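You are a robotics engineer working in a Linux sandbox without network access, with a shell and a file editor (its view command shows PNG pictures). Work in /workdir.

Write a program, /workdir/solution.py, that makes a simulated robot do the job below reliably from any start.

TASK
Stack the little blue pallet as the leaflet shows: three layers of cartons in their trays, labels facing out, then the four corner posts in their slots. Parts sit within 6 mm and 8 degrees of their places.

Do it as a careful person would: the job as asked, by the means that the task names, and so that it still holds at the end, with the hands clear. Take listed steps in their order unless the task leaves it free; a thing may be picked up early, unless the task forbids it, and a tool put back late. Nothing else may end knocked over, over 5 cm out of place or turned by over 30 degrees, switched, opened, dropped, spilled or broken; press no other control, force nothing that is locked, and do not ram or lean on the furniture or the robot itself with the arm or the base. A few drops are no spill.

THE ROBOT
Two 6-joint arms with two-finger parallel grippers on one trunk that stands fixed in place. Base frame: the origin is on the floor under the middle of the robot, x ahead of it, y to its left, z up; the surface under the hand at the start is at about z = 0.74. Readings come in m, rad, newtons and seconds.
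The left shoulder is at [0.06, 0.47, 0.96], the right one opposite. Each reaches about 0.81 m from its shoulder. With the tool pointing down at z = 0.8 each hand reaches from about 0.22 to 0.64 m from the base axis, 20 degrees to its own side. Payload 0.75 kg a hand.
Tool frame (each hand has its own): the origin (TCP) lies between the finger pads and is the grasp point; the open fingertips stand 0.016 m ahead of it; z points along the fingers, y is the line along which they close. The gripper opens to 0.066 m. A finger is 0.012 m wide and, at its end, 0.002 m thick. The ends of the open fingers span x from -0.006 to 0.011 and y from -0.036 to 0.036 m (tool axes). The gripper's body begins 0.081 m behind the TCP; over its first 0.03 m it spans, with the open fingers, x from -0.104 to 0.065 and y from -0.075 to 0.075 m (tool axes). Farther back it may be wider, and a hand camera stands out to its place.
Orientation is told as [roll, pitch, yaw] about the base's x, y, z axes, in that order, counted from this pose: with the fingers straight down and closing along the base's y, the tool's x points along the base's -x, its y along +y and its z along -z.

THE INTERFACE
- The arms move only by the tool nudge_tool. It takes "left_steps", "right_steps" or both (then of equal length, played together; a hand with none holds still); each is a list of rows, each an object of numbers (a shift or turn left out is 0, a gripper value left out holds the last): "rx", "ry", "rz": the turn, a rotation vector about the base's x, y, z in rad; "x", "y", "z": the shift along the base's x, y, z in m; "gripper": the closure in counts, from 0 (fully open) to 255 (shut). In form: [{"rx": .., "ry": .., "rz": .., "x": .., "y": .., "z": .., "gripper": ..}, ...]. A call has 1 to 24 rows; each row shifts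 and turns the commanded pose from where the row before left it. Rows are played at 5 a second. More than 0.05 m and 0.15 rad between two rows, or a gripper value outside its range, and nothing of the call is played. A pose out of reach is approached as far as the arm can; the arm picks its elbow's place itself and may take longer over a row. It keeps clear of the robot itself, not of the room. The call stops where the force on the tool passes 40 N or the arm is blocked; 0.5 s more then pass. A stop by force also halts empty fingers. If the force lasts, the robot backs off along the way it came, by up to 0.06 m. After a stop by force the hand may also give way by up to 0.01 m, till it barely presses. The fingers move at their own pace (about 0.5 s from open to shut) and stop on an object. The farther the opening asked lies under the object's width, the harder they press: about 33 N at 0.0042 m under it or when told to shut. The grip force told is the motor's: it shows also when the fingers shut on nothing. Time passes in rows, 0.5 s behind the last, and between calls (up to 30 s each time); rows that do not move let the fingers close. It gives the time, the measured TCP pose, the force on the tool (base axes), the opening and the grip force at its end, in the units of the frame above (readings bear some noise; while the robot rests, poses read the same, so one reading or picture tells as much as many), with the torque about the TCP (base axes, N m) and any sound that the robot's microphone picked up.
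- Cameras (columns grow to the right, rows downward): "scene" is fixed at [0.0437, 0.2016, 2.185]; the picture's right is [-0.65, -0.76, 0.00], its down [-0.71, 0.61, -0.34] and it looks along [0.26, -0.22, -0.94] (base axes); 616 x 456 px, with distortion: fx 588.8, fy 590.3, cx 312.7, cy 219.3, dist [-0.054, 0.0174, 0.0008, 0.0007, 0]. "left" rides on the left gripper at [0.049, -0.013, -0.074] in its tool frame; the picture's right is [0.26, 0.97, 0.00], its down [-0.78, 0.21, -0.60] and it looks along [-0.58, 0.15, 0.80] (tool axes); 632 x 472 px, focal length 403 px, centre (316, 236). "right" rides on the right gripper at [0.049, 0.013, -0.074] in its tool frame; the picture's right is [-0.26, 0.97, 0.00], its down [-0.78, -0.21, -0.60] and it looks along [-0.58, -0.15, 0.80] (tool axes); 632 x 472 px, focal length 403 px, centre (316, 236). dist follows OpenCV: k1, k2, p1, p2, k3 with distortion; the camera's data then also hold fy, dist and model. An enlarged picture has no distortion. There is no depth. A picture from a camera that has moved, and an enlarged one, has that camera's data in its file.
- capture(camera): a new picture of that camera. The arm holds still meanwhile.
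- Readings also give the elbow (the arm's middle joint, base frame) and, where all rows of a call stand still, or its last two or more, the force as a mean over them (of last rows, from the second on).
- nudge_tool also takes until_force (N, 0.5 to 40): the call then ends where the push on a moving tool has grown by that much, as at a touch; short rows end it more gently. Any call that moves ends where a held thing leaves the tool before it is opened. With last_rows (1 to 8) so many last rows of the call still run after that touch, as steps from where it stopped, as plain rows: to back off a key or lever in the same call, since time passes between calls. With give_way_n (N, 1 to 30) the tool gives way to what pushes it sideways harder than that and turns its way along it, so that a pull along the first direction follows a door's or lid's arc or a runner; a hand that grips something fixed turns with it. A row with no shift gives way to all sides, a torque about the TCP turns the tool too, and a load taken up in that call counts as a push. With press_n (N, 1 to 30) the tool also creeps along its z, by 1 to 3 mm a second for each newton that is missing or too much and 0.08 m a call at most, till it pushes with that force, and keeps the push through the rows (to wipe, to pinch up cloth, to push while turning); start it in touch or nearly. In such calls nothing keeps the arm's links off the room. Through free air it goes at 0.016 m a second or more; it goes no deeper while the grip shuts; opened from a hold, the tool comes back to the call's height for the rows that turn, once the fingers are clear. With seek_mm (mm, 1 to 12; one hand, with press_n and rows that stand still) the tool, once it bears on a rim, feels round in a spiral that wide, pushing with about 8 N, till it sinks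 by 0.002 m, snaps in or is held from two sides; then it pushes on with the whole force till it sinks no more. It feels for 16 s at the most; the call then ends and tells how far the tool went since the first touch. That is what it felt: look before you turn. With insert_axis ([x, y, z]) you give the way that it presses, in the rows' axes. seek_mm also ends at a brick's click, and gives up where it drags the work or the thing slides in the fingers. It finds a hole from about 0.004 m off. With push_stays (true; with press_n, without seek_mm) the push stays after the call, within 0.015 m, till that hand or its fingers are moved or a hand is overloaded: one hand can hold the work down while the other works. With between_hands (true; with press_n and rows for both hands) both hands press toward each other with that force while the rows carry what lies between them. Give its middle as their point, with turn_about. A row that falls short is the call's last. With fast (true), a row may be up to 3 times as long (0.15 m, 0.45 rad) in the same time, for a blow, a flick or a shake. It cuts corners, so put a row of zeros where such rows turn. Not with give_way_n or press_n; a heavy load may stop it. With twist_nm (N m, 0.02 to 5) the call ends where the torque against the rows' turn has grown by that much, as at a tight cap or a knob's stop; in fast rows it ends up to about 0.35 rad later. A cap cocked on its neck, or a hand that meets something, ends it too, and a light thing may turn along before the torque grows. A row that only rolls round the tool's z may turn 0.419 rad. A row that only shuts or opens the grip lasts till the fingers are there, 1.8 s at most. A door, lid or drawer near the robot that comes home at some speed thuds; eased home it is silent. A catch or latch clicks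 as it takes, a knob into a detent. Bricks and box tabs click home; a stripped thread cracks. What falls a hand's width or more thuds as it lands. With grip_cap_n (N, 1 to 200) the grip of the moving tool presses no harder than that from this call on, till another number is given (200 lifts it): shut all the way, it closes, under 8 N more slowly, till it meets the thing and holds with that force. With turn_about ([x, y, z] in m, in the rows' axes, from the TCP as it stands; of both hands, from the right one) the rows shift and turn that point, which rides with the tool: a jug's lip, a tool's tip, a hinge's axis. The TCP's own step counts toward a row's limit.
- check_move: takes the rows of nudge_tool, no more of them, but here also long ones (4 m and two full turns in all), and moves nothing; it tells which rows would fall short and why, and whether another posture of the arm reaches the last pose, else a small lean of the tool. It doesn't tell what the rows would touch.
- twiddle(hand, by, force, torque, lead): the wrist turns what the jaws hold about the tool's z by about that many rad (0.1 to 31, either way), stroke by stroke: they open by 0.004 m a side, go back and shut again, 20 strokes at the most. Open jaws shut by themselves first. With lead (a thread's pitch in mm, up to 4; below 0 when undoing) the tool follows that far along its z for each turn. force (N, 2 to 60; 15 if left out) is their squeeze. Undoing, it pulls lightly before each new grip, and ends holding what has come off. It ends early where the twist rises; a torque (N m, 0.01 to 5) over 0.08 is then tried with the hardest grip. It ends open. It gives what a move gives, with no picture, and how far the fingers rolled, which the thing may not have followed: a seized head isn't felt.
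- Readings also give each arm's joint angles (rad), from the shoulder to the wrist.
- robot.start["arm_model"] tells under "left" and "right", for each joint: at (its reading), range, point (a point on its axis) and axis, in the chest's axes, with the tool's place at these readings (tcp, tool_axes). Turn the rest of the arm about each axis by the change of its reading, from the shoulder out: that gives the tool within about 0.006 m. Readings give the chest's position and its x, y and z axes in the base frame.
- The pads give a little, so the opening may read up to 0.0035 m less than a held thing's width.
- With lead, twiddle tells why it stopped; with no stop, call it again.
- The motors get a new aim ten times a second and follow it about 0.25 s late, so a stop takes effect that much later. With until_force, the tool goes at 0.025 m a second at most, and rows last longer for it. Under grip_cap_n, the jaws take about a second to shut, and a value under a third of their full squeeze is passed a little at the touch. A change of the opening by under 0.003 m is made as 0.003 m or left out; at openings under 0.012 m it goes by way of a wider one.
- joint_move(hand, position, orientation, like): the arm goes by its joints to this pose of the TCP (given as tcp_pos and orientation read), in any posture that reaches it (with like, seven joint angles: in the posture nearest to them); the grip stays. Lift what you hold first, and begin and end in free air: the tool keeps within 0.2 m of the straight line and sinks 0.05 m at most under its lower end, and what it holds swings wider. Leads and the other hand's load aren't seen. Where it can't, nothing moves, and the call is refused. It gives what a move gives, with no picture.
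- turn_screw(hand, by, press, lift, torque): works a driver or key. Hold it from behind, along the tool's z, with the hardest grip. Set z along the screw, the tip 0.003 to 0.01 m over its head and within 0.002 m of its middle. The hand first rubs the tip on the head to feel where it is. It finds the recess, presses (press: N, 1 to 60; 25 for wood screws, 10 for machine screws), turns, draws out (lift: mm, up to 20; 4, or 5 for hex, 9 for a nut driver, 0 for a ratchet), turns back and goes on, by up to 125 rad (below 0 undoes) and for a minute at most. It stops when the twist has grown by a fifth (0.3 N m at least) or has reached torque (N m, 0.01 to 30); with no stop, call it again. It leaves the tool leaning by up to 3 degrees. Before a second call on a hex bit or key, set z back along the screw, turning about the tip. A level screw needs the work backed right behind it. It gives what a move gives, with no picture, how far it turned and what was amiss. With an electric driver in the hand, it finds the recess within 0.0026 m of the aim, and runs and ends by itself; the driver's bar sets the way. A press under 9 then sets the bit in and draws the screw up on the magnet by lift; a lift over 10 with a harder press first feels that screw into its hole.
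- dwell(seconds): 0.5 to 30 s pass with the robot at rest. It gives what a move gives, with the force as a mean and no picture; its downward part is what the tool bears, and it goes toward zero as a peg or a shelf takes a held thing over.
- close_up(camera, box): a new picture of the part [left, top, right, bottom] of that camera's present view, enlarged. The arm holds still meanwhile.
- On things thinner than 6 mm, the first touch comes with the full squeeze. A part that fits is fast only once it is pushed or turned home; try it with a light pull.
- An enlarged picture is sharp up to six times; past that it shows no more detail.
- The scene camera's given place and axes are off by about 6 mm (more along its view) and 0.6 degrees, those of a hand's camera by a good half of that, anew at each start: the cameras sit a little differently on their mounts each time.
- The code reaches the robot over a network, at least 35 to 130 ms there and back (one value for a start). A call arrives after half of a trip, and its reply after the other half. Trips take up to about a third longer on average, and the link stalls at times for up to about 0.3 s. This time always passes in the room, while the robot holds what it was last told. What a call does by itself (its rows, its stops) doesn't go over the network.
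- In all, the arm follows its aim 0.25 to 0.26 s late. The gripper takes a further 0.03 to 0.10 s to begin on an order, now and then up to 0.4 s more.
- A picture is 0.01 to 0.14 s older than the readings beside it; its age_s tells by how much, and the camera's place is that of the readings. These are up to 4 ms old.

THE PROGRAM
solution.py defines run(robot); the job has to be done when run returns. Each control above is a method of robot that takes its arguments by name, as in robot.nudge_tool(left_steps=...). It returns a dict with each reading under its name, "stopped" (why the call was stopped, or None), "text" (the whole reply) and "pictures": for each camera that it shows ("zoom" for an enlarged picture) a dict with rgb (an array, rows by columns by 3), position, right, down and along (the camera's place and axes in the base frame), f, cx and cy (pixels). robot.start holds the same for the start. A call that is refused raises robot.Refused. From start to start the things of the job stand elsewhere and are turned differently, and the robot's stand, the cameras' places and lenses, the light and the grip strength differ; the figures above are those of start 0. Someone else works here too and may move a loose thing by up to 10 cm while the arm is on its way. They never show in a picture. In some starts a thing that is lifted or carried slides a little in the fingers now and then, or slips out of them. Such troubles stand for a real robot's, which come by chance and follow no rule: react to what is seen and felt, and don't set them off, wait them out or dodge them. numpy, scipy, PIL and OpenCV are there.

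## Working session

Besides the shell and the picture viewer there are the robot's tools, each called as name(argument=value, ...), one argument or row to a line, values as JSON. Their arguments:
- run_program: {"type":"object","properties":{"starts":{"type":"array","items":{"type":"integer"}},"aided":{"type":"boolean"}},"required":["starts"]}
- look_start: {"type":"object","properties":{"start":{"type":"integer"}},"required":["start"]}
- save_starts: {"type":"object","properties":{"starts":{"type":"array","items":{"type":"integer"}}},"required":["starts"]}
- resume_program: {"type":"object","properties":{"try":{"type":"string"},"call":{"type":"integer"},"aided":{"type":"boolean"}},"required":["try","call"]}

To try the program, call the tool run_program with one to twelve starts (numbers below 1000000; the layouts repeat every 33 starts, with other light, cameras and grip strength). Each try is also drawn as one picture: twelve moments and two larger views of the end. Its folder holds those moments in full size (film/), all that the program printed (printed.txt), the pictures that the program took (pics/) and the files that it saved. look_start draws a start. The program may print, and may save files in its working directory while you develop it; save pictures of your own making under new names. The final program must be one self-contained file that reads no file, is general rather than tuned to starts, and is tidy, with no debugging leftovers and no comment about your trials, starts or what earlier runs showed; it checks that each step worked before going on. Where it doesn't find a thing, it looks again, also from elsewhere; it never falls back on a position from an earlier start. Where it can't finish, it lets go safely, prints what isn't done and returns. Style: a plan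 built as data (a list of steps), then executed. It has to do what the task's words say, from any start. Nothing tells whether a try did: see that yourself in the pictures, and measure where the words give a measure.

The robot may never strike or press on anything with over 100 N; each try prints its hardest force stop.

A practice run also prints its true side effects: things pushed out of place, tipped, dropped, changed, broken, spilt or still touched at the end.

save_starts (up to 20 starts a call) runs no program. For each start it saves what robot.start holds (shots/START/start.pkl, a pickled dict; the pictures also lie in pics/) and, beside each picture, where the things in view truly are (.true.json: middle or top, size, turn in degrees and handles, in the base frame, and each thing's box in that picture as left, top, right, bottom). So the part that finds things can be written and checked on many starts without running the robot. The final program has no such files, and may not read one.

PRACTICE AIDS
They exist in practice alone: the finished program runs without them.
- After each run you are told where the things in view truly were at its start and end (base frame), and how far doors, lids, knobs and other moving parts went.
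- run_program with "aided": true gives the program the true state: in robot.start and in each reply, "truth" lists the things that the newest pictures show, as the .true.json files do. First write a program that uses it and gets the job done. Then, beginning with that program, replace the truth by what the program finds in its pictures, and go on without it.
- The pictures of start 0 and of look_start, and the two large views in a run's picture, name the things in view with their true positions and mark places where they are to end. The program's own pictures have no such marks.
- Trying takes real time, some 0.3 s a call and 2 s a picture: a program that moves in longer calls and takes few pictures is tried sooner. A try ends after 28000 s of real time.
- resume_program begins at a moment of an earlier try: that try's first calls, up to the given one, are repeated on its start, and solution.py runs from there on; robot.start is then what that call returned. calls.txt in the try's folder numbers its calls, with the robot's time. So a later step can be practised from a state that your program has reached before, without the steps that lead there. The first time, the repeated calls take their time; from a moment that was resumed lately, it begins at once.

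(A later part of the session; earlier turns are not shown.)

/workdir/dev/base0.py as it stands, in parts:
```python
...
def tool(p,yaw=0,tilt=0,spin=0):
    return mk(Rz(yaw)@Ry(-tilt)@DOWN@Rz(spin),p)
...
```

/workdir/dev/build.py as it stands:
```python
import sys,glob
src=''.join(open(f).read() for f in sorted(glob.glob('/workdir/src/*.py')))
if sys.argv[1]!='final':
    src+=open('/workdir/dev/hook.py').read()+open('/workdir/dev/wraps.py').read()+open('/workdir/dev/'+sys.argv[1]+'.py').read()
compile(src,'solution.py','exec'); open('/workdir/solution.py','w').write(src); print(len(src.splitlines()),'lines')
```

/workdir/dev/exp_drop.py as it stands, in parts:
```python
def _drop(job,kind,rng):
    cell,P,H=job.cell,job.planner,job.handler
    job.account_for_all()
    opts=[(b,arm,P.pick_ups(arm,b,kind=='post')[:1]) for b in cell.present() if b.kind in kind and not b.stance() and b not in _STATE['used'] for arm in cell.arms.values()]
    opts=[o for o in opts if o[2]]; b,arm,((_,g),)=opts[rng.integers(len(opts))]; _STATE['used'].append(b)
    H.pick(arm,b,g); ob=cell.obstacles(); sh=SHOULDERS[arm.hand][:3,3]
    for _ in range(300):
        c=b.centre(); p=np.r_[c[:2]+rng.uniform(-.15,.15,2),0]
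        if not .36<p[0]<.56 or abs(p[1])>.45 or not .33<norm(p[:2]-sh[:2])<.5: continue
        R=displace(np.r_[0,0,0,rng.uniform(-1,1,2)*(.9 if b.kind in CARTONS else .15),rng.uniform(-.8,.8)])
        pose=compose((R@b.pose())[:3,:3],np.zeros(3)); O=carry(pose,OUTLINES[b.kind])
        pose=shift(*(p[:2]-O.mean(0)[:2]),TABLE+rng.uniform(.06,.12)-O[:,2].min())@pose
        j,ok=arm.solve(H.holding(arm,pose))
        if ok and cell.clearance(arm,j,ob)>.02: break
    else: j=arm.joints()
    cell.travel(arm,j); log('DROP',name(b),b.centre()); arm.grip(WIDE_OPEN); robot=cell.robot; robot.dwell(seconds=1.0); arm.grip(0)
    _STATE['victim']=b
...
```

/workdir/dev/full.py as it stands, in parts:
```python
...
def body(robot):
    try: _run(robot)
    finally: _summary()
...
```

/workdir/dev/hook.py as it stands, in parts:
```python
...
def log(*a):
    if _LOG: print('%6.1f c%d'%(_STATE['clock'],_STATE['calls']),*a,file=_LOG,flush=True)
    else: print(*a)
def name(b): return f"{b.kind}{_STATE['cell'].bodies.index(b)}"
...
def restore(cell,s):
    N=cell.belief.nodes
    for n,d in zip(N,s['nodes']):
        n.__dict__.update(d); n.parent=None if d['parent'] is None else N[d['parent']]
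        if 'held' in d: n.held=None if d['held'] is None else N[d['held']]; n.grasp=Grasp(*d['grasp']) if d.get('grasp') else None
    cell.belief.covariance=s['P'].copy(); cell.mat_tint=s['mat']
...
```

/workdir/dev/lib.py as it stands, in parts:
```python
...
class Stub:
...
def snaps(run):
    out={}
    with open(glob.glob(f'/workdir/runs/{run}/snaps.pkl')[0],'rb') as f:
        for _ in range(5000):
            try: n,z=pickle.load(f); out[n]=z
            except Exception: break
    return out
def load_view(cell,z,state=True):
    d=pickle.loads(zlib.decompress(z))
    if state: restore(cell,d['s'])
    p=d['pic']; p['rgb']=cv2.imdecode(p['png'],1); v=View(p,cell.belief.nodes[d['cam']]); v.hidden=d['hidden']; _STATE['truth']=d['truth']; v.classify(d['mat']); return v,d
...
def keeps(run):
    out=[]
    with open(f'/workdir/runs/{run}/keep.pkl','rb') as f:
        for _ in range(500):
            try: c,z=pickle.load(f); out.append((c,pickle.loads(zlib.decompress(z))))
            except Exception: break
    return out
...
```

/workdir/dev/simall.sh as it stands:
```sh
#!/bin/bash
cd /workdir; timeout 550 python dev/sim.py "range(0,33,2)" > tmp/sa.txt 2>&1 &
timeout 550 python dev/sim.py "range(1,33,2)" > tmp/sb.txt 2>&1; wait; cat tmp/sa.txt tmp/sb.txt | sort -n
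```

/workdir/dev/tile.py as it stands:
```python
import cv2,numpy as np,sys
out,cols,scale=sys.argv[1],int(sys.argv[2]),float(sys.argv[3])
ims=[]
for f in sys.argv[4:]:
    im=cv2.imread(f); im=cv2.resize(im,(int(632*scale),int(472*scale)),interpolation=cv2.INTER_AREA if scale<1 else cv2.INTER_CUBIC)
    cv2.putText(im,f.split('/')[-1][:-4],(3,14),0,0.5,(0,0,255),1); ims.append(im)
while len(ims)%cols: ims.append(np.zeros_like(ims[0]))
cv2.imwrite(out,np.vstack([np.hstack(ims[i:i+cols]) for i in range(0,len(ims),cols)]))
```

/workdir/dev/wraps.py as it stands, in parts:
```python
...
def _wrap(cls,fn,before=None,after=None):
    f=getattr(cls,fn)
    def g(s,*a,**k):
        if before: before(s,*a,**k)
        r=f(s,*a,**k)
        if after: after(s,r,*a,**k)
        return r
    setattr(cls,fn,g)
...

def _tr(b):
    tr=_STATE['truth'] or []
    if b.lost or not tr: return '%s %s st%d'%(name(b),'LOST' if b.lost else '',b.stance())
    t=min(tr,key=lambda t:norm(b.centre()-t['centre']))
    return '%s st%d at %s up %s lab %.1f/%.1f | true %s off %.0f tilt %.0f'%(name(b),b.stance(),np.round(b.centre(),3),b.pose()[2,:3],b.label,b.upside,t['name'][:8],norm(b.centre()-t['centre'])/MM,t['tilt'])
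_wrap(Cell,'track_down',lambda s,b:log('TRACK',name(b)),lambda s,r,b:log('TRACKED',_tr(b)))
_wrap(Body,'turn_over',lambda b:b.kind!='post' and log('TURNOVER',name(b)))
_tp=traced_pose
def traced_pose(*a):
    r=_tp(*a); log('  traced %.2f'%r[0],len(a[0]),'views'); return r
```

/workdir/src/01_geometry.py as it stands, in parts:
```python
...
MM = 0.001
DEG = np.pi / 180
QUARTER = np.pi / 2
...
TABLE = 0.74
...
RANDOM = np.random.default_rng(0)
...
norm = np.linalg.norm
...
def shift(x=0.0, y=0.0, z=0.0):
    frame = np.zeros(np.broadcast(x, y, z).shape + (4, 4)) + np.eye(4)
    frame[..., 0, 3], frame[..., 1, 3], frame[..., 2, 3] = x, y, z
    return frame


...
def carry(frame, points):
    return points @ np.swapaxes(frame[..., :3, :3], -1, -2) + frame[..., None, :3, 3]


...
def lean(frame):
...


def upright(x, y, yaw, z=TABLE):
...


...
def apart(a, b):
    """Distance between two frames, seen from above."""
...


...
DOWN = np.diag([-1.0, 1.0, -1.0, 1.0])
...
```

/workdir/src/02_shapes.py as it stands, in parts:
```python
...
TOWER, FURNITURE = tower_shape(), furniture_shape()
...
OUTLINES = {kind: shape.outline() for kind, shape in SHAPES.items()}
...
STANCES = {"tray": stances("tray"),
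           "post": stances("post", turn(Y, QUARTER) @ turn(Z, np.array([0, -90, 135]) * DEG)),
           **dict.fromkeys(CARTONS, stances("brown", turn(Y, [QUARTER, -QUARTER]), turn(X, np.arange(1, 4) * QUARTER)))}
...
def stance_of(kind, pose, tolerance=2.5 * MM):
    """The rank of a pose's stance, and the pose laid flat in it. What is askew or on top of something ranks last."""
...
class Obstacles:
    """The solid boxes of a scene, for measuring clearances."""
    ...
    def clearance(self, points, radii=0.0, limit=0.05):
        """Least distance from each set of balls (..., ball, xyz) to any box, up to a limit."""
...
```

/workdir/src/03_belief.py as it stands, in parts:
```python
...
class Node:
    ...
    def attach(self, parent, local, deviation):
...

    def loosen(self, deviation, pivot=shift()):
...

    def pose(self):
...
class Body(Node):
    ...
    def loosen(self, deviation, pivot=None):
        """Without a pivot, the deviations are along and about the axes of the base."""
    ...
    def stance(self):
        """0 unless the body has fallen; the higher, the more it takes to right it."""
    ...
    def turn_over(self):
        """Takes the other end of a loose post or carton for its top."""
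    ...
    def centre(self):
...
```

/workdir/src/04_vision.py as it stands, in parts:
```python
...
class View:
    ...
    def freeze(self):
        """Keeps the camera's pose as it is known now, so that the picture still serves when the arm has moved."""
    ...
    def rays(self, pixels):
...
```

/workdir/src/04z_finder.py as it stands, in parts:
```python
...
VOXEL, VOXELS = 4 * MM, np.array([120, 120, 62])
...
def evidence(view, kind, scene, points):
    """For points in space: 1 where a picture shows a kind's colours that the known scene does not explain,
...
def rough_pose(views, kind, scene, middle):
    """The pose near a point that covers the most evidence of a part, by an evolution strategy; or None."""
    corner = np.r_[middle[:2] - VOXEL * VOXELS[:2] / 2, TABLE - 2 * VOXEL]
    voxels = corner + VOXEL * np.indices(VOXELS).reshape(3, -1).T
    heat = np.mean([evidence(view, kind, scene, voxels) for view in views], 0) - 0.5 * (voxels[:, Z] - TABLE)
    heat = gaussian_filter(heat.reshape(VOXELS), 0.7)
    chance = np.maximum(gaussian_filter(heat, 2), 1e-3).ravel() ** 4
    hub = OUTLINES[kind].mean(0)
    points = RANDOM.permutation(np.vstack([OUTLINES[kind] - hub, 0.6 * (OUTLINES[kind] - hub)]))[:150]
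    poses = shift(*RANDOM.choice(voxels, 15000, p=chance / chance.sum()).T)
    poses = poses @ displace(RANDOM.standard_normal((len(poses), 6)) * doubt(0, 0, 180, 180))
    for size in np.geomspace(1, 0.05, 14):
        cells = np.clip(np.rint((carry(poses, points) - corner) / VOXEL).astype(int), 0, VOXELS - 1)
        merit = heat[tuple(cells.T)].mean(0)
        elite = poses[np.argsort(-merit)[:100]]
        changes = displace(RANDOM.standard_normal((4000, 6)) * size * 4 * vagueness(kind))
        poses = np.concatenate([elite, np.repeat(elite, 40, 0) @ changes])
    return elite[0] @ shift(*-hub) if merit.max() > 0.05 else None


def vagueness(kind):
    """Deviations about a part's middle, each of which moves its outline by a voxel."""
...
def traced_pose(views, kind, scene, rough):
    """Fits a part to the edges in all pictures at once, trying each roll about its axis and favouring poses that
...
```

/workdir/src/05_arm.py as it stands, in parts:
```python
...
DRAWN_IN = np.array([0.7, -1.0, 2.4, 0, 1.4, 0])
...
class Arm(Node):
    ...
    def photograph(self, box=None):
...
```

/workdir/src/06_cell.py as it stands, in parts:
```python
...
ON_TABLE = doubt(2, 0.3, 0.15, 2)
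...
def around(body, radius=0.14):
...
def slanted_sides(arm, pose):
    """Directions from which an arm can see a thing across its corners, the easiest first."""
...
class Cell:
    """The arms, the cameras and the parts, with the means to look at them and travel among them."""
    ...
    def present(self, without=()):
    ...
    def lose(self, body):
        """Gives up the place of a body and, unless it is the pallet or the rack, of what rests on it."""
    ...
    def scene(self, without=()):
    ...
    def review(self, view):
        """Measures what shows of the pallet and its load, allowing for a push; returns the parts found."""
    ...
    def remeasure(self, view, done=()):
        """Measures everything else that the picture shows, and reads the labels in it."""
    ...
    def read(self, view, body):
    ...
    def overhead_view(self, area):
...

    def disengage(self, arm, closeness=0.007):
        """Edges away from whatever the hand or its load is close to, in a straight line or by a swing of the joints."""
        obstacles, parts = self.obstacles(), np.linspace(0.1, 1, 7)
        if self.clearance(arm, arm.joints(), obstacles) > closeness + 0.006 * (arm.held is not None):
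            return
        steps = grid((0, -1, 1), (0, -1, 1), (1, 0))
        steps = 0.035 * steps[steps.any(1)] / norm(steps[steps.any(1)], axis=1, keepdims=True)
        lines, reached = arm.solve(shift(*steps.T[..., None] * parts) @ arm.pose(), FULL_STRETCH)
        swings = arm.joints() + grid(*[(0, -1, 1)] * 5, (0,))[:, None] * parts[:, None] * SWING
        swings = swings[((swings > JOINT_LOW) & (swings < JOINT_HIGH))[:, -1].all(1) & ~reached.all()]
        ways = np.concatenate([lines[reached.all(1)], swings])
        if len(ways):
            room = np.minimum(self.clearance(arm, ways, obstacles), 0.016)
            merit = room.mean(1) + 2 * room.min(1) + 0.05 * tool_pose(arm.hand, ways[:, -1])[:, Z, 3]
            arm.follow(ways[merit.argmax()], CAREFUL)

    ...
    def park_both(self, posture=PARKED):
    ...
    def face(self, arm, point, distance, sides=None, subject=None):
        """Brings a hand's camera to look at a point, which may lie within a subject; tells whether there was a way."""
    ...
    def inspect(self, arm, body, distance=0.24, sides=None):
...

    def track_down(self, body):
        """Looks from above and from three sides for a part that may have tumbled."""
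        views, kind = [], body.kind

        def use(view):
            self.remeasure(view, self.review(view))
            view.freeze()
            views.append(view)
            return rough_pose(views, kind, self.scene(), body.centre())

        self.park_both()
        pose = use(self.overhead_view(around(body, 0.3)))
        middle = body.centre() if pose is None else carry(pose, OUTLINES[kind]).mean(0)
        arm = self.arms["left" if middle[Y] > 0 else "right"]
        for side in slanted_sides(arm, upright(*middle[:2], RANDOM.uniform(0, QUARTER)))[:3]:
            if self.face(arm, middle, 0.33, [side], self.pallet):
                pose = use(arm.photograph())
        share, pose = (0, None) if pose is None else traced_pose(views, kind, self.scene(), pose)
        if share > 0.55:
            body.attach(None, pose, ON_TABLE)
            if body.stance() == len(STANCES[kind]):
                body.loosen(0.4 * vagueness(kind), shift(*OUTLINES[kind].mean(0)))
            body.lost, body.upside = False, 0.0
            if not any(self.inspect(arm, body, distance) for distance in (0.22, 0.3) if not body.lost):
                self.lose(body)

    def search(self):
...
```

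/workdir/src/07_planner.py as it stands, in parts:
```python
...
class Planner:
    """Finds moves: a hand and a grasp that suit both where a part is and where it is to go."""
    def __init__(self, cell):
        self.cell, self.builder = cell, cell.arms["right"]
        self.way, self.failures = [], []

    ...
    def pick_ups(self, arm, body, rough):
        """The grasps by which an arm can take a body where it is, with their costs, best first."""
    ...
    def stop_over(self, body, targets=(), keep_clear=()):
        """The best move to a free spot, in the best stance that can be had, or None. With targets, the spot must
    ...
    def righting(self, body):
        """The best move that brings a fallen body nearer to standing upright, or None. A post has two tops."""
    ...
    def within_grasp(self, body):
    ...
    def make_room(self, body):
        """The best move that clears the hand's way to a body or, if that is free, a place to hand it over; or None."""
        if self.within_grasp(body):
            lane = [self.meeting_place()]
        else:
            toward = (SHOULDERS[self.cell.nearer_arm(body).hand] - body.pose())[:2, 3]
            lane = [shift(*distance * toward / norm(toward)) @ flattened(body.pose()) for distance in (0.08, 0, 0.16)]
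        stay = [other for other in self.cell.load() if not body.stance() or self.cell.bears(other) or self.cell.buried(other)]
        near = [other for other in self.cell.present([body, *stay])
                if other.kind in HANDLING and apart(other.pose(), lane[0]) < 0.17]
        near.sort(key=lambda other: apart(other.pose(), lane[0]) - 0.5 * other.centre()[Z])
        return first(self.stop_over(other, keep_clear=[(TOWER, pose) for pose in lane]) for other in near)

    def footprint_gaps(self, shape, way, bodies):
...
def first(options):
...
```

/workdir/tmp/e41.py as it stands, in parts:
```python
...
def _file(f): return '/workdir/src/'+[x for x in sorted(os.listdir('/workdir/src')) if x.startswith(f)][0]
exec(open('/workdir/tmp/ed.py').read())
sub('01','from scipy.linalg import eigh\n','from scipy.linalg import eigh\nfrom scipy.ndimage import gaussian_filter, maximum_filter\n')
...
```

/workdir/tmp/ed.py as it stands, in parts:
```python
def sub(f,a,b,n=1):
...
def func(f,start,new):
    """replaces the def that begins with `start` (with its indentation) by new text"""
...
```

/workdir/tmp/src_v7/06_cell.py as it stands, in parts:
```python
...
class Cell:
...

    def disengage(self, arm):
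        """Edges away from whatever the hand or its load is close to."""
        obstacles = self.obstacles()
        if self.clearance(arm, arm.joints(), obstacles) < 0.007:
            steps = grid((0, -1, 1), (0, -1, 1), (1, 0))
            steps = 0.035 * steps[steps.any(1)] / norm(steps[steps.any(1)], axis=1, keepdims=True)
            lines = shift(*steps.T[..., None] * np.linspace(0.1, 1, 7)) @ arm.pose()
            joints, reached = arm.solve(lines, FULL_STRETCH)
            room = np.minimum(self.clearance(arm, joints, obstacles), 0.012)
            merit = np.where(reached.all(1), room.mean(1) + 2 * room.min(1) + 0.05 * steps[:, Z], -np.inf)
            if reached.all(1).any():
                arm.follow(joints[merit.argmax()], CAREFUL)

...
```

```bash
cd /workdir && python tmp/find.py 028_start2106 4 "(74,75,76,77)"; cp tmp/a.png tmp/a1.png; python tmp/find.py 028_start2112 20 "(17,18,19,20)"; cp tmp/a.png tmp/a2.png;  python tmp/find.py 028_start2115 18 "(54,55,56,57)"; cp tmp/a.png tmp/a3.png; python tmp/find.py 028_start2103 18 "(36,37,38,39)"; cp tmp/a.png tmp/a4.png; python dev/tile.py tmp/a.png 2 0.75 tmp/a1.png tmp/a2.png tmp/a3.png tmp/a4.png
```

```text
74 8; 75 3; 76 3; 77 3; [0.46 0.37 0.75]
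layer tray [0.465, 0.373, 0.78] 127.0 23
times 1.203320026397705 0.2161552906036377
[ 763.76  336.46 1035.85] up [0.95 0.32 0.02] low 946.4917818689323 stance 1
[ 760.26  339.45 1031.94] up [ 0.95  0.3  -0.05] low 943.3475539312453 stance 1
share 0.09170625702804777
17 8; 18 7; 19 7; 20 7; [ 0.53 -0.35  0.83]
times 1.2266101837158203 1.4495525360107422
[ 453.76 -299.31  756.11] up [ 0.44 -0.9   0.01] low 742.9439535802604 stance 2
[ 450.64 -301.83  753.59] up [ 0.16  0.99 -0.01] low 738.1411082471786 stance 2
share 0.8303017815294189
54 8; 55 7; 56 7; 57 7; [ 0.48 -0.43  0.83]
times 1.160606861114502 1.3893406391143799
[ 513.46 -537.48  758.7 ] up [-0.84  0.55 -0.  ] low 744.4249404434763 stance 2
[ 515.62 -522.37  756.04] up [-0.04  1.    0.01] low 739.7345987804262 stance 2
share 0.7935236648461842
36 8; 37 7; 38 7; 39 7; [ 0.63 -0.19  0.83]
times 1.2287054061889648 0.5923354625701904
[ 700.56 -114.03  803.82] up [-0.33  0.35 -0.88] low 721.6598092982914 stance 2
[ 700.46 -108.72  806.53] up [0.58 0.05 0.82] low 728.5592492316382 stance 2
share 0.3569441003958939
```

View /workdir/tmp/a.png

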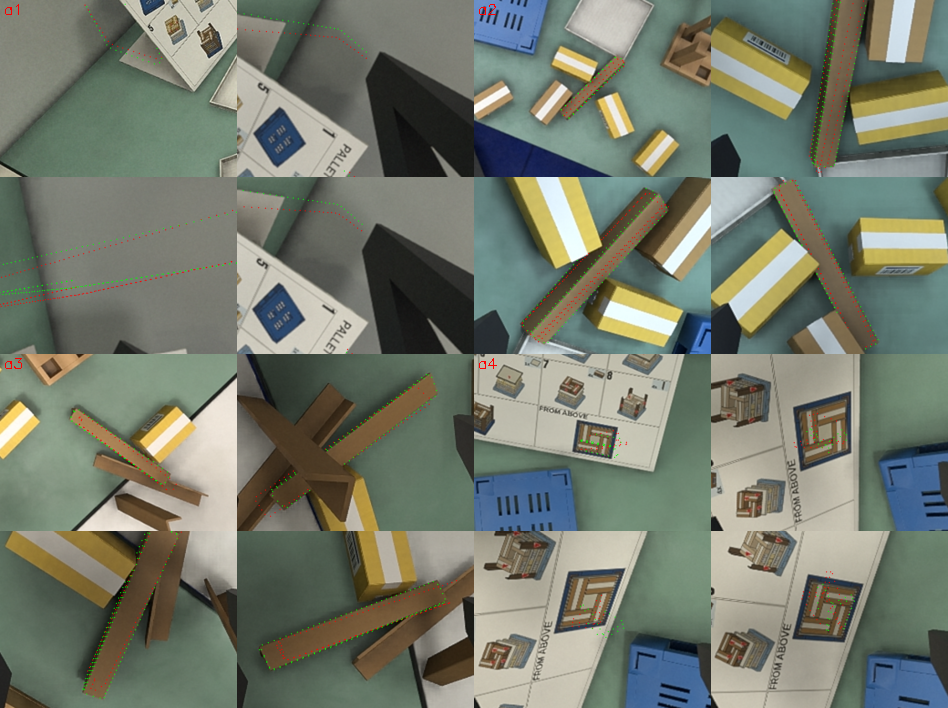

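```bash
cd /workdir && cat > tmp/evid.py <<'E'
exec(open('/workdir/dev/lib.py').read())
run=sys.argv[1]; S=snaps(run); cell=Cell(Stub(int(run.split('start')[1]))); _STATE['cell']=cell
b=cell.bodies[int(sys.argv[2])]; n=int(sys.argv[3])
v,d=load_view(cell,S[n]); b.lost=True; b.parent=None
cell.remeasure(v,cell.review(v)); v.freeze()
r=rough_pose([v],b.kind,cell.scene(),b.centre()); print(None if r is None else carry(r,OUTLINES[b.kind]).mean(0))
px=np.mgrid[:v.size[1],:v.size[0]][::-1].reshape(2,-1).T; eye=v.camera.pose()[:3,3]; rays=v.rays(px); pts=eye+rays*((TABLE+.045-eye[2])/rays[:,2:])
e=evidence(v,b.kind,cell.scene(),pts).reshape(v.size[1],v.size[0])
cv2.imwrite('/workdir/tmp/a.png',np.hstack([v.rgb[:,:,::-1],np.dstack([(e*127+127).astype(np.uint8)]*3)]))
E
python tmp/evid.py 028_start2106 4 74
```

```text
[0.79 0.32 0.91]
```

View /workdir/tmp/a.png

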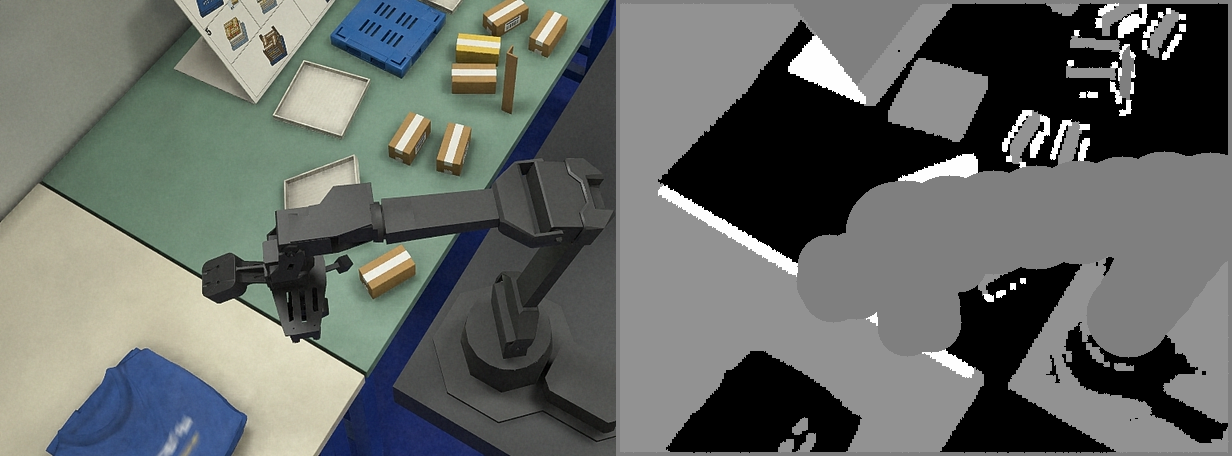

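```bash
cd /workdir && cat dev/lib.py && cat > tmp/right.py <<'E'
exec(open('/workdir/dev/lib.py').read())
run=sys.argv[1]; S=snaps(run); cell=Cell(Stub(int(run.split('start')[1]))); _STATE['cell']=cell
v,d=load_view(cell,S[int(sys.argv[3])]); b=cell.bodies[int(sys.argv[2])]; P=Planner(cell)
print(b.pose(),b.stance())
for o in cell.present([b]):
    if norm(o.centre()-b.centre())<.22: print(name(o),o.centre())
for k in range(2):
    for arm in cell.arms.values():
        pu=P.pick_ups(arm,b,True); print(arm.hand,[(round(c,1),round(lean(g.tool@DOWN)/DEG),g.width) for c,g in pu])
    m=P.stop_over(b); print(m and (m.cost,m.target[:3,3],stance_of(b.kind,m.target)[0]))
    b.turn_over()
print(P.make_room(b))
E
grep VIEW runs/028_start2109/log.txt | tail -3; python tmp/right.py 028_start2109 19 25
```

```text
import glob,pickle,json,os,zlib,sys,time
os.environ['OMP_NUM_THREADS']='1'
for _f in sorted(glob.glob('/workdir/src/*.py')): exec(compile(open(_f).read(),_f,'exec'))
exec(open('/workdir/dev/hook.py').read())
class Stub:
    class Refused(Exception): pass
    def __init__(s,start): s.start=pickle.load(open(f'/workdir/shots/{start%33}/start.pkl','rb'))
def layout(s):
    th={}
    for c in ['scene','left','right']:
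        for t in json.load(open(f'/workdir/shots/{s}/pics/000_{c}.true.json'))['things']: th[(t['name'],tuple(t['centre']))]=t
    return list(th.values())
def snaps(run):
    out={}
    with open(glob.glob(f'/workdir/runs/{run}/snaps.pkl')[0],'rb') as f:
        for _ in range(5000):
            try: n,z=pickle.load(f); out[n]=z
            except Exception: break
    return out
def load_view(cell,z,state=True):
    d=pickle.loads(zlib.decompress(z))
    if state: restore(cell,d['s'])
    p=d['pic']; p['rgb']=cv2.imdecode(p['png'],1); v=View(p,cell.belief.nodes[d['cam']]); v.hidden=d['hidden']; _STATE['truth']=d['truth']; v.classify(d['mat']); return v,d
def undistorted(p):
    K=np.array([[p['f'],0,p['cx']-.5],[0,p['fy'],p['cy']-.5],[0,0,1]]); K2=K.copy(); K2[1,1]=p['f']
    return dict(p,rgb=cv2.undistort(p['rgb'],K,np.array(p['dist'],float),None,K2))
def keeps(run):
    out=[]
    with open(f'/workdir/runs/{run}/keep.pkl','rb') as f:
        for _ in range(500):
            try: c,z=pickle.load(f); out.append((c,pickle.loads(zlib.decompress(z))))
            except Exception: break
    return out
def state(z): return pickle.loads(zlib.decompress(z))
 111.6 c56 VIEW 23 cam scene
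 111.6 c57 VIEW 24 cam scene
 111.6 c58 VIEW 25 cam scene
[[ 0.   -0.22  0.97  0.25]
 [-0.    0.97  0.22 -0.35]
 [-1.   -0.   -0.    0.74]
 [ 0.    0.    0.    1.  ]] 1
yellow6 [ 0.39 -0.14  0.76]
yellow7 [ 0.44 -0.26  0.76]
yellow8 [ 0.41 -0.41  0.76]
post20 [ 0.53 -0.32  0.83]
left []
right []
None
left []
right []
None
None
```

```bash
cd /workdir && cat > tmp/postcover.py <<'E'
exec(open('/workdir/dev/lib.py').read())
rng=np.random.default_rng(1); res=[]
for run in ('026_start2042','026_start1723','026_start1933'):
    K=keeps(run); s=[d for c,d in K if d['step']=='post 1'][0]['s']
    cell=Cell(Stub(int(run.split('start')[1]))); _STATE['cell']=cell
    for t in range(14):
        restore(cell,pickle.loads(pickle.dumps(s)))
        for b in cell.bodies: b.__dict__.setdefault('upside',np.inf); b.__dict__.setdefault('strayed',False)
        b=cell.bodies[18+rng.integers(4)]; P=Planner(cell); u=rng.uniform(0,.8)
        for _ in range(100):
            p=(1-u)*cell.rack.centre()+u*cell.pallet.centre()+rng.normal(0,.05,3)
            pose=upright(p[0],p[1],rng.uniform(0,6.3))@STANCES['post'][1][rng.integers(3)]
            O=carry(pose,OUTLINES['post'])
            if Obstacles(cell.scene([b]),False).clearance(O)>.001 and O[:,0].min()>.25: break
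        b.attach(None,pose,ON_TABLE); c=b.centre(); m=P.righting(b)
        print(run[-4:],np.round(c[:2],2),'head %4.0f'%(np.arctan2(pose[1,2],pose[0,2])/DEG),'roll',np.round(pose[2,:2],1),'OK %.0f'%m.cost if m else 'none grasp=%s'%P.within_grasp(b),flush=True); res.append(m is not None)
print(np.mean(res))
E
timeout 550 python tmp/postcover.py
```

```text
2042 [ 0.5  -0.16] head   -6 roll [-1.  0.] none grasp=False
2042 [ 0.54 -0.22] head  -10 roll [0.7 0.7] OK 23
2042 [ 0.47 -0.41] head -127 roll [0.7 0.7] OK 17
2042 [ 0.48 -0.26] head  -69 roll [0.7 0.7] OK 23
2042 [ 0.57 -0.19] head   76 roll [0.7 0.7] none grasp=False
2042 [ 0.64 -0.19] head   71 roll [-0. -1.] none grasp=False
2042 [ 0.5  -0.35] head  -98 roll [-0. -1.] OK 5
2042 [ 0.38 -0.25] head  176 roll [-0. -1.] OK 13
2042 [ 0.56 -0.51] head -110 roll [0.7 0.7] OK 17
2042 [ 0.64 -0.24] head   -3 roll [-0. -1.] OK 6
2042 [ 0.44 -0.27] head -178 roll [0.7 0.7] OK 17
2042 [ 0.47 -0.22] head  160 roll [-1.  0.] OK 15
2042 [ 0.48 -0.26] head  -54 roll [-1.  0.] none grasp=False
2042 [ 0.53 -0.21] head   10 roll [-0. -1.] OK 10
1723 [ 0.34 -0.35] head -157 roll [-0. -1.] OK 10
1723 [ 0.57 -0.2 ] head   27 roll [0.7 0.7] OK 23
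1723 [ 0.59 -0.22] head   12 roll [0.7 0.7] OK 21
1723 [ 0.48 -0.18] head   56 roll [0.7 0.7] OK 17
1723 [ 0.51 -0.28] head  104 roll [-0. -1.] OK 15
1723 [ 0.37 -0.25] head  155 roll [0.7 0.7] OK 19
1723 [ 0.6  -0.26] head   78 roll [-0. -1.] none grasp=False
1723 [ 0.41 -0.26] head  122 roll [-1.  0.] OK 9
1723 [ 0.57 -0.48] head  -69 roll [-1.  0.] OK 8
1723 [ 0.56 -0.2 ] head    9 roll [0.7 0.7] OK 23
1723 [ 0.42 -0.29] head  -87 roll [-1.  0.] OK 5
1723 [ 0.53 -0.35] head -149 roll [-1.  0.] OK 11
1723 [ 0.59 -0.52] head -134 roll [-0. -1.] OK 5
1723 [ 0.38 -0.35] head -165 roll [0.7 0.7] OK 19
1933 [ 0.43 -0.23] head  180 roll [-1.  0.] OK 13
1933 [ 0.57 -0.22] head  -11 roll [-1.  0.] none grasp=False
1933 [ 0.48 -0.29] head   -6 roll [-0. -1.] OK 11
1933 [ 0.6  -0.21] head   36 roll [-1.  0.] OK 11
1933 [ 0.61 -0.31] head  -18 roll [0.7 0.7] OK 19
1933 [ 0.55 -0.32] head   -8 roll [0.7 0.7] OK 17
1933 [ 0.6  -0.22] head   -2 roll [-0. -1.] OK 15
1933 [ 0.36 -0.25] head  150 roll [-0. -1.] OK 10
1933 [ 0.47 -0.4 ] head -167 roll [0.7 0.7] OK 21
1933 [ 0.48 -0.39] head -128 roll [-1.  0.] OK 5
1933 [ 0.41 -0.26] head -159 roll [-0. -1.] OK 13
1933 [ 0.58 -0.17] head  -30 roll [-0. -1.] none grasp=False
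1933 [ 0.59 -0.19] head  -26 roll [-1.  0.] OK 15
1933 [ 0.55 -0.29] head  131 roll [-1.  0.] none grasp=False
0.8095238095238095
```

```bash
cd /workdir && awk '$1>=404 && $1<=450' runs/028_start2112/log.txt | grep -vE "     (pallet|tray|leaf|rack|post|yellow|brown1[1-7])" | cut -c1-200
```

```text
 404.3 c236 VIEW 76 cam right
 404.3 c236     brown10   ok sh 0.97 su 0.86 L 247 chi  3.0 [-0.17  0.01 -3.67  0.    0.34  0.01]
 404.3 c236 TRACKED brown10 st2 at [ 0.42 -0.07  0.76] up [-0. -1.  0.] lab -2.0/2.0 | true small ca off 5 tilt 90
 404.3 c237 VIEW 77 cam scene
 404.3 c237 PICK right brown10 [ 0.42 -0.07] tilt 90 ROUGH
 407.9 c239 VIEW 78 cam right
 407.9 c239     brown10   ok sh 0.91 su 0.76 L 353 chi  1.4 [ 0.22  0.17 -0.43 -0.03 -0.02  0.04]
 413.1 c242   gap 38.6
 413.1 c242 SETDOWN [ 0.41 -0.35]
 419.9 c245 VIEW 79 cam right
 419.9 c245     brown10   ok sh 0.84 su 0.59 L 105 chi  0.6 [-0.05  0.46  0.17 -0.22 -0.22  0.22]
 425.1 c248     sink 0.9 [-0.93  1.95]
 428.1 c251 VIEW 80 cam right
 428.1 c251     brown10   ok sh 0.93 su 0.61 L 365 chi  0.8 [-0.23 -0.32 -1.27  0.17 -0.04  0.07]
 428.1 c251   released brown10 [-0.1   1.67 -2.75  0.14 -0.02  0.03]
 428.1 c251 RIGHTED brown10 st1 at [ 0.4  -0.37  0.78] up [-1.  0.  0.] lab -8.0/8.0 | true small ca off 5 tilt 90
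 428.1 c252 VIEW 81 cam scene
 428.1 c252 PICK right brown10 [ 0.4  -0.37] tilt 24 
 438.5 c255 VIEW 82 cam right
 438.5 c255     brown10   ok sh 0.89 su 0.67 L 229 chi  0.4 [-0.09  0.29  0.16 -0.04 -0.01 -0.04]
 446.2 c260 SETBACK the fingers did not close on the brown
 449.5 c263 VIEW 83 cam scene
 449.5 c263     brown10   NO sh 0.04 su 0.09 L 660 chi  0.1 [-0.   -0.03  0.08  0.   -0.02 -0.  ]
 449.5 c263 LOSE brown10
 449.5 c263 SEARCH ['brown10']
```

```bash
cd /workdir && sed -n '253,263p' runs/028_start2112/calls.txt | cut -c1-260; python dev/tile.py tmp/a.png 3 0.5 runs/028_start2112/v080.jpg runs/028_start2112/v082.jpg runs/028_start2112/v083.jpg
```

```text
253 434.0 s nudge_tool
254 438.5 s nudge_tool
255 438.6 s capture
256 441.1 s nudge_tool
257 442.7 s nudge_tool
258 443.9 s nudge_tool
259 445.1 s nudge_tool
260 446.2 s nudge_tool
261 447.2 s nudge_tool
262 449.5 s nudge_tool
263 449.5 s close_up
```

View /workdir/tmp/a.png

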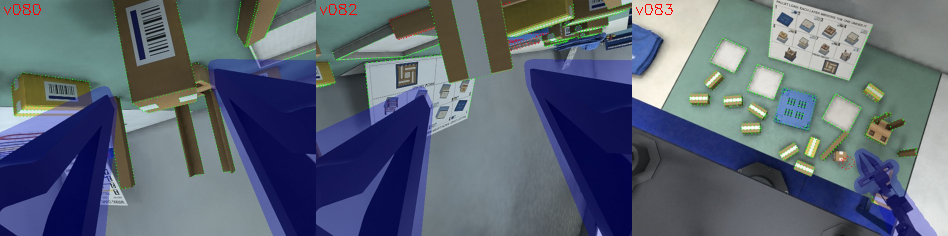

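```bash
cd /workdir && cp -r src tmp/src_v8 && python - <<'E'
exec(open('/workdir/tmp/ed.py').read())
sub('04z','''    heat = np.mean([evidence(view, kind, scene, voxels) for view in views], 0) - 0.5 * (voxels[:, Z] - TABLE)
    heat = gaussian_filter(heat.reshape(VOXELS), 0.7)
''','''    heat = np.mean([evidence(view, kind, scene, voxels) for view in views], 0)
    heat -= 0.5 * (voxels[:, Z] - TABLE) + 2 * norm(voxels[:, :2] - middle[:2], axis=1) ** 2
    heat = gaussian_filter(heat.reshape(VOXELS), 0.7, mode="constant", cval=-3)
''')
func('06','    def track_down(','''    def track_down(self, body):
        """Looks from above and from three sides for a part that may have tumbled."""
        views, kind = [], body.kind

        def use(view):
            self.remeasure(view, self.review(view))
            view.freeze()
            views.append(view)
            rough = rough_pose(views, kind, self.scene(), body.centre())
            return rough, body.centre() if rough is None else carry(rough, OUTLINES[kind]).mean(0)

        self.park_both(DRAWN_IN)
        pose, middle = use(self.overhead_view(around(body, 0.3)))
        arm = self.arms["left" if middle[Y] > 0 else "right"]
        for side in slanted_sides(arm, upright(*middle[:2], RANDOM.uniform(0, QUARTER)))[:3]:
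            if self.face(arm, middle, 0.33, [side], self.pallet):
                pose, middle = use(arm.photograph())
        share, pose = (0, None) if pose is None else traced_pose(views, kind, self.scene(), pose)
        if share > 0.55:
            body.attach(None, pose, ON_TABLE)
            if body.stance() == len(STANCES[kind]):
                body.loosen(0.4 * vagueness(kind), shift(*OUTLINES[kind].mean(0)))
            body.lost, body.upside = False, 0.0
            if not any(self.inspect(arm, body, distance) for distance in (0.22, 0.3) if not body.lost):
                self.lose(body)
''')
sub('06','''    def disengage(self, arm, closeness=0.007):''','''    def disengage(self, arm):''')
sub('06','''> closeness + 0.006 * (arm.held is not None):''','''> (0.007 if arm.held is None else 0.013):''')
sub('07','''        self.way, self.failures = [], []''','''        self.way, self.failures, self.cleared = [], [], []''')
sub('07','''        near.sort(key=lambda other: apart(other.pose(), lane[0]) - 0.5 * other.centre()[Z])
        return first(self.stop_over(other, keep_clear=[(TOWER, pose) for pose in lane]) for other in near)
''','''        near.sort(key=lambda other: (self.cleared.count(other), apart(other.pose(), lane[0]) - 0.5 * other.centre()[Z]))
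        move = first(self.stop_over(other, keep_clear=[(TOWER, pose) for pose in lane]) for other in near)
        self.cleared += [move.body] if move else []
        return move
''')
E
sed -n '/def park(/,/def viewpoint/p' src/06_cell.py
python tmp/evid.py 028_start2106 4 74;  python tmp/find.py 028_start2106 10 "($(grep VIEW runs/028_start2106/log.txt | awk '$1>=181.5 && $1<=206.5 {printf "%s,",$4}'))"; python tmp/find.py 028_start2115 16 "(43,44,45,46)"
```

```text
    def park(self, arm, posture=PARKED):
        if np.abs(arm.joints() - posture).max() > 0.15:
            self.disengage(arm)
            arm.follow(self.route(arm, posture))

    def park_both(self, posture=PARKED):
        for arm in self.arms.values():
            self.park(arm, posture)

    def viewpoint(self, arm, point, distance, sides, subject):
[0.5  0.34 0.8 ]
34 8; 35 7; 36 7; 37 7; [ 0.35 -0.11  0.76]
small carton [0.31, -0.084, 0.779] 22.0 90
times 1.2283680438995361 1.1635470390319824
[314.43 -83.65 777.51] up [ 0.46 -0.89  0.03] low 738.4914767420428 stance 3
[313.55 -83.25 780.57] up [ 0.46 -0.89  0.01] low 742.1248478837302 stance 3
share 0.9100763210113483
43 8; 44 7; 45 7; 46 7; [ 0.36 -0.09  0.76]
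times 1.2079060077667236 1.2710449695587158
[ 331.19 -118.85  768.99] up [ 0.02 -0.97 -0.26] low 742.3126741084709 stance 3
[ 330.33 -129.36  759.9 ] up [0. 0. 1.] low 740.0 stance 0
share 0.4016121470640661
```

View /workdir/tmp/a.png

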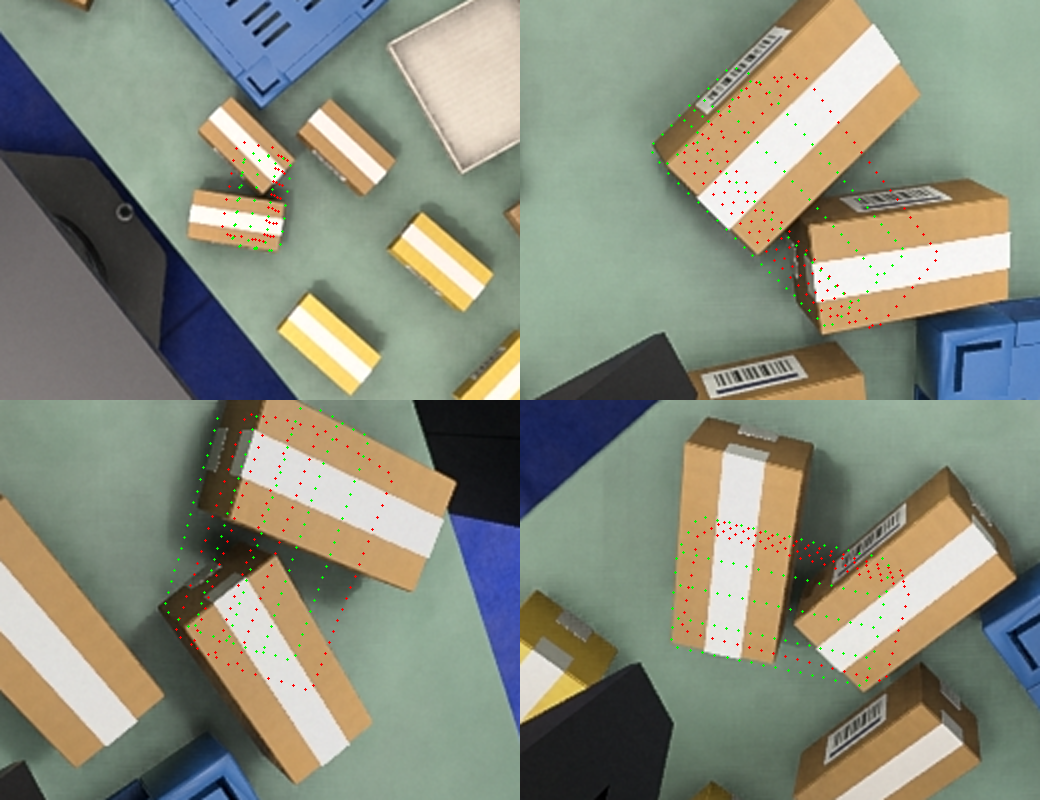

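```bash
cd /workdir && cat > dev/exp_slip.py <<'E'
exec_full=None
class _Slipper:
    def __init__(s,r):
        s._r=r; s.start=r.start; s.Refused=r.Refused; s.rng=np.random.default_rng(int(abs(r.start['left_tcp_pos'][0]*r.start['right_force'][0])*1e7)+1); s.last=None; s.n=0
    def __getattr__(s,k): return getattr(s._r,k)
    def nudge_tool(s,**kw):
        key,=kw; rows=kw[key]; cell=_STATE['cell']; arm=cell.arms[key[:-6]]
        if arm.held is None: s.last=None
        far=sum(norm([r.get(a,0) for a in 'xyz']) for r in rows)
        if arm.held is not None and len(rows)>=7 and far>.1 and s.n<3:
            p=(.11 if s.last is None else .03)*(1.3 if arm.held.kind!='post' else 1); s.last=arm.held
            if s.rng.random()<p:
                n=min(len(rows)-1,int(s.rng.integers(3,8))); s.n+=1
                s._r.nudge_tool(**{key:rows[:n]}); s._r.nudge_tool(**{key:[dict(gripper=float(max(0,(66-arm.opening/MM-12)/.26)))]})
                r=s._r.nudge_tool(**{key:[dict(gripper=255)]}); arm.read(r); log('DROP',name(arm.held),arm.held.centre()); _STATE.setdefault('drops',[]).append(arm.held.kind[0])
                return dict(r,stopped='forced slip')
        return s._r.nudge_tool(**kw)
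E
cat dev/full.py | sed 's/try: _run(robot)/try: _run(_Slipper(robot))/; s/_STATE.get(.sb.,0)); log/_STATE.get("sb",0),"drops",*_STATE.get("drops",[])); log/' >> dev/exp_slip.py
python - <<'E'
p='/workdir/dev/wraps.py'; s=open(p).read()
if '_tr(b)' not in s:
    s+='''def _tr(b):
    tr=_STATE['truth'] or []
    if b.lost or not tr: return '%s %s st%d'%(name(b),'LOST' if b.lost else '',b.stance())
    t=min(tr,key=lambda t:norm(b.centre()-t['centre']))
    return '%s st%d at %s up %s lab %.1f/%.1f | true %s off %.0f tilt %.0f'%(name(b),b.stance(),np.round(b.centre(),3),b.pose()[2,:3],b.label,b.upside,t['name'][:8],norm(b.centre()-t['centre'])/MM,t['tilt'])
_wrap(Cell,'track_down',lambda s,b:log('TRACK',name(b)),lambda s,r,b:log('TRACKED',_tr(b)))
_wrap(Body,'turn_over',lambda b:b.kind!='post' and log('TURNOVER',name(b)))
_wrap(Planner,'make_room',None,lambda s,r,b:log('MAKEROOM',name(b),r and name(r.body)))
_tp=traced_pose
def traced_pose(*a):
    r=_tp(*a); log('  traced %.2f'%r[0],len(a[0]),'views'); return r
'''
    open(p,'w').write(s)
p='/workdir/dev/exp_drop.py'; s=open(p).read(); s=s[s.index('def _drop('):]; open(p,'w').write(s)
E
python dev/build.py exp_slip; tail -22 dev/exp_slip.py | cut -c1-150; timeout 500 dev/simall.sh 2>&1 | tail -12
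```

```text
2484 lines
            p=(.11 if s.last is None else .03)*(1.3 if arm.held.kind!='post' else 1); s.last=arm.held
            if s.rng.random()<p:
                n=min(len(rows)-1,int(s.rng.integers(3,8))); s.n+=1
                s._r.nudge_tool(**{key:rows[:n]}); s._r.nudge_tool(**{key:[dict(gripper=float(max(0,(66-arm.opening/MM-12)/.26)))]})
                r=s._r.nudge_tool(**{key:[dict(gripper=255)]}); arm.read(r); log('DROP',name(arm.held),arm.held.centre()); _STATE.setdefault('drops',[
                return dict(r,stopped='forced slip')
        return s._r.nudge_tool(**kw)
_co=carry_out
def _keep(job):
    with open('keep.pkl','ab') as f: _pk.dump((_STATE['calls'],_zl.compress(_pk.dumps(dict(s=snapshot(job.cell),step=_STATE['step'])),1)),f)
def carry_out(job,step):
    _STATE['job']=job; _STATE['step']=step.name; _keep(job); log('STEP',step.name); _co(job,step)
def _summary():
    job=_STATE['job']; out=[]
    for sl in job.slots:
        b=job.occupant(sl)
        out.append('-' if b is None else '%s%.1f'%(b.kind[0],misfit(b,sl)[0]/MM))
    print('worst',max([o[1:] for o in out]),'placed',sum(o!='-' for o in out),'| setbacks',_STATE.get("sb",0),"drops",*_STATE.get("drops",[])); log('S
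def body(robot):
    try: _run(_Slipper(robot))
    finally: _summary()
def run(robot): devrun(robot,body,2900)
21 lost0 r0.466 ~rt4 ~ry6 ~rb11 > ~lb17 ~lb10R ~lt3 ~lt5 ~lb16 ~lb14 ~lb12 ~lb13 n 31 t11
22 lost0 r0.465 ~rb11 ~rb17 > ~ry6 ~lt5 ~lb15 ~lb16 ~lb12 n 27 t10
23 lost0 r0.500 ~rt4 ~ry8 ~rb10 ~rb11 ~rb16 > ~lb17 ~lt3 ~lt5 ~lb14 ~lb15 ~lb12 ~lb13 n 32 t14
24 lost0 r0.489 ~rb10 ~rb11 ~rb16 > ~lt3 ~lt5 ~lb14 ~lb15 ~lb13 ~lb12 n 29 t10
25 lost0 r0.477 ~rb10 ~rb11 ~rb17 > ~lt3 ~ry6R ~ry7R ~lt5 ~lb14 ~lb16 ~lb13 ~lb12 n 31 t11
26 lost0 r0.497 ~rt4 ~rb10 ~rb11 > ~lb16 ~lt3 ~ry8 ~lt5 ~lb14 ~lb15 ~lb12 ~lb13 n 31 t11
27 lost0 r0.468 ~rt4 ~ry8 ~rb10 > ~lt3 ~lt5 ~lb16 ~lb17 ~lb12 ~lb13 n 29 t8
28 lost0 r0.477 ~rb15 > ~lt3 ~ry6R ~lt5 ~lb16 ~lb14 ~lb17 ~lb12 ~rp21R n 29 t14
29 lost0 r0.476 ~ry6 ~rb10 ~rb14 ~rb17 > > ~lt3 ~ry9 ~lt5 ~lb16 ~lb15 ~lb11 ~lb12 ~rp18R ~rp21R n 34 t11
30 lost0 r0.480 ~ry9 ~rb10R ~rb11 > > ~lb17 ~lb16R ~lt3 ~ry8R ~lt5 ~lb14 ~lb15 ~lb12 ~lb13 n 33 t12
31 lost0 r0.467 ~rt4 ~ry6 ~rb10 ~rb13 > ~lb17 ~lb16 ~lt3 ~lt5 ~lb15 ~lb14R ~lb12 ~lb11 ~rp18R n 33 t12
32 lost0 r0.466 ~ry9 ~rb11 > ~lb16 ~lb17 ~lt3 ~lt5 ~lb14 ~lb15 ~lb12 ~lb13 n 30 t9
```

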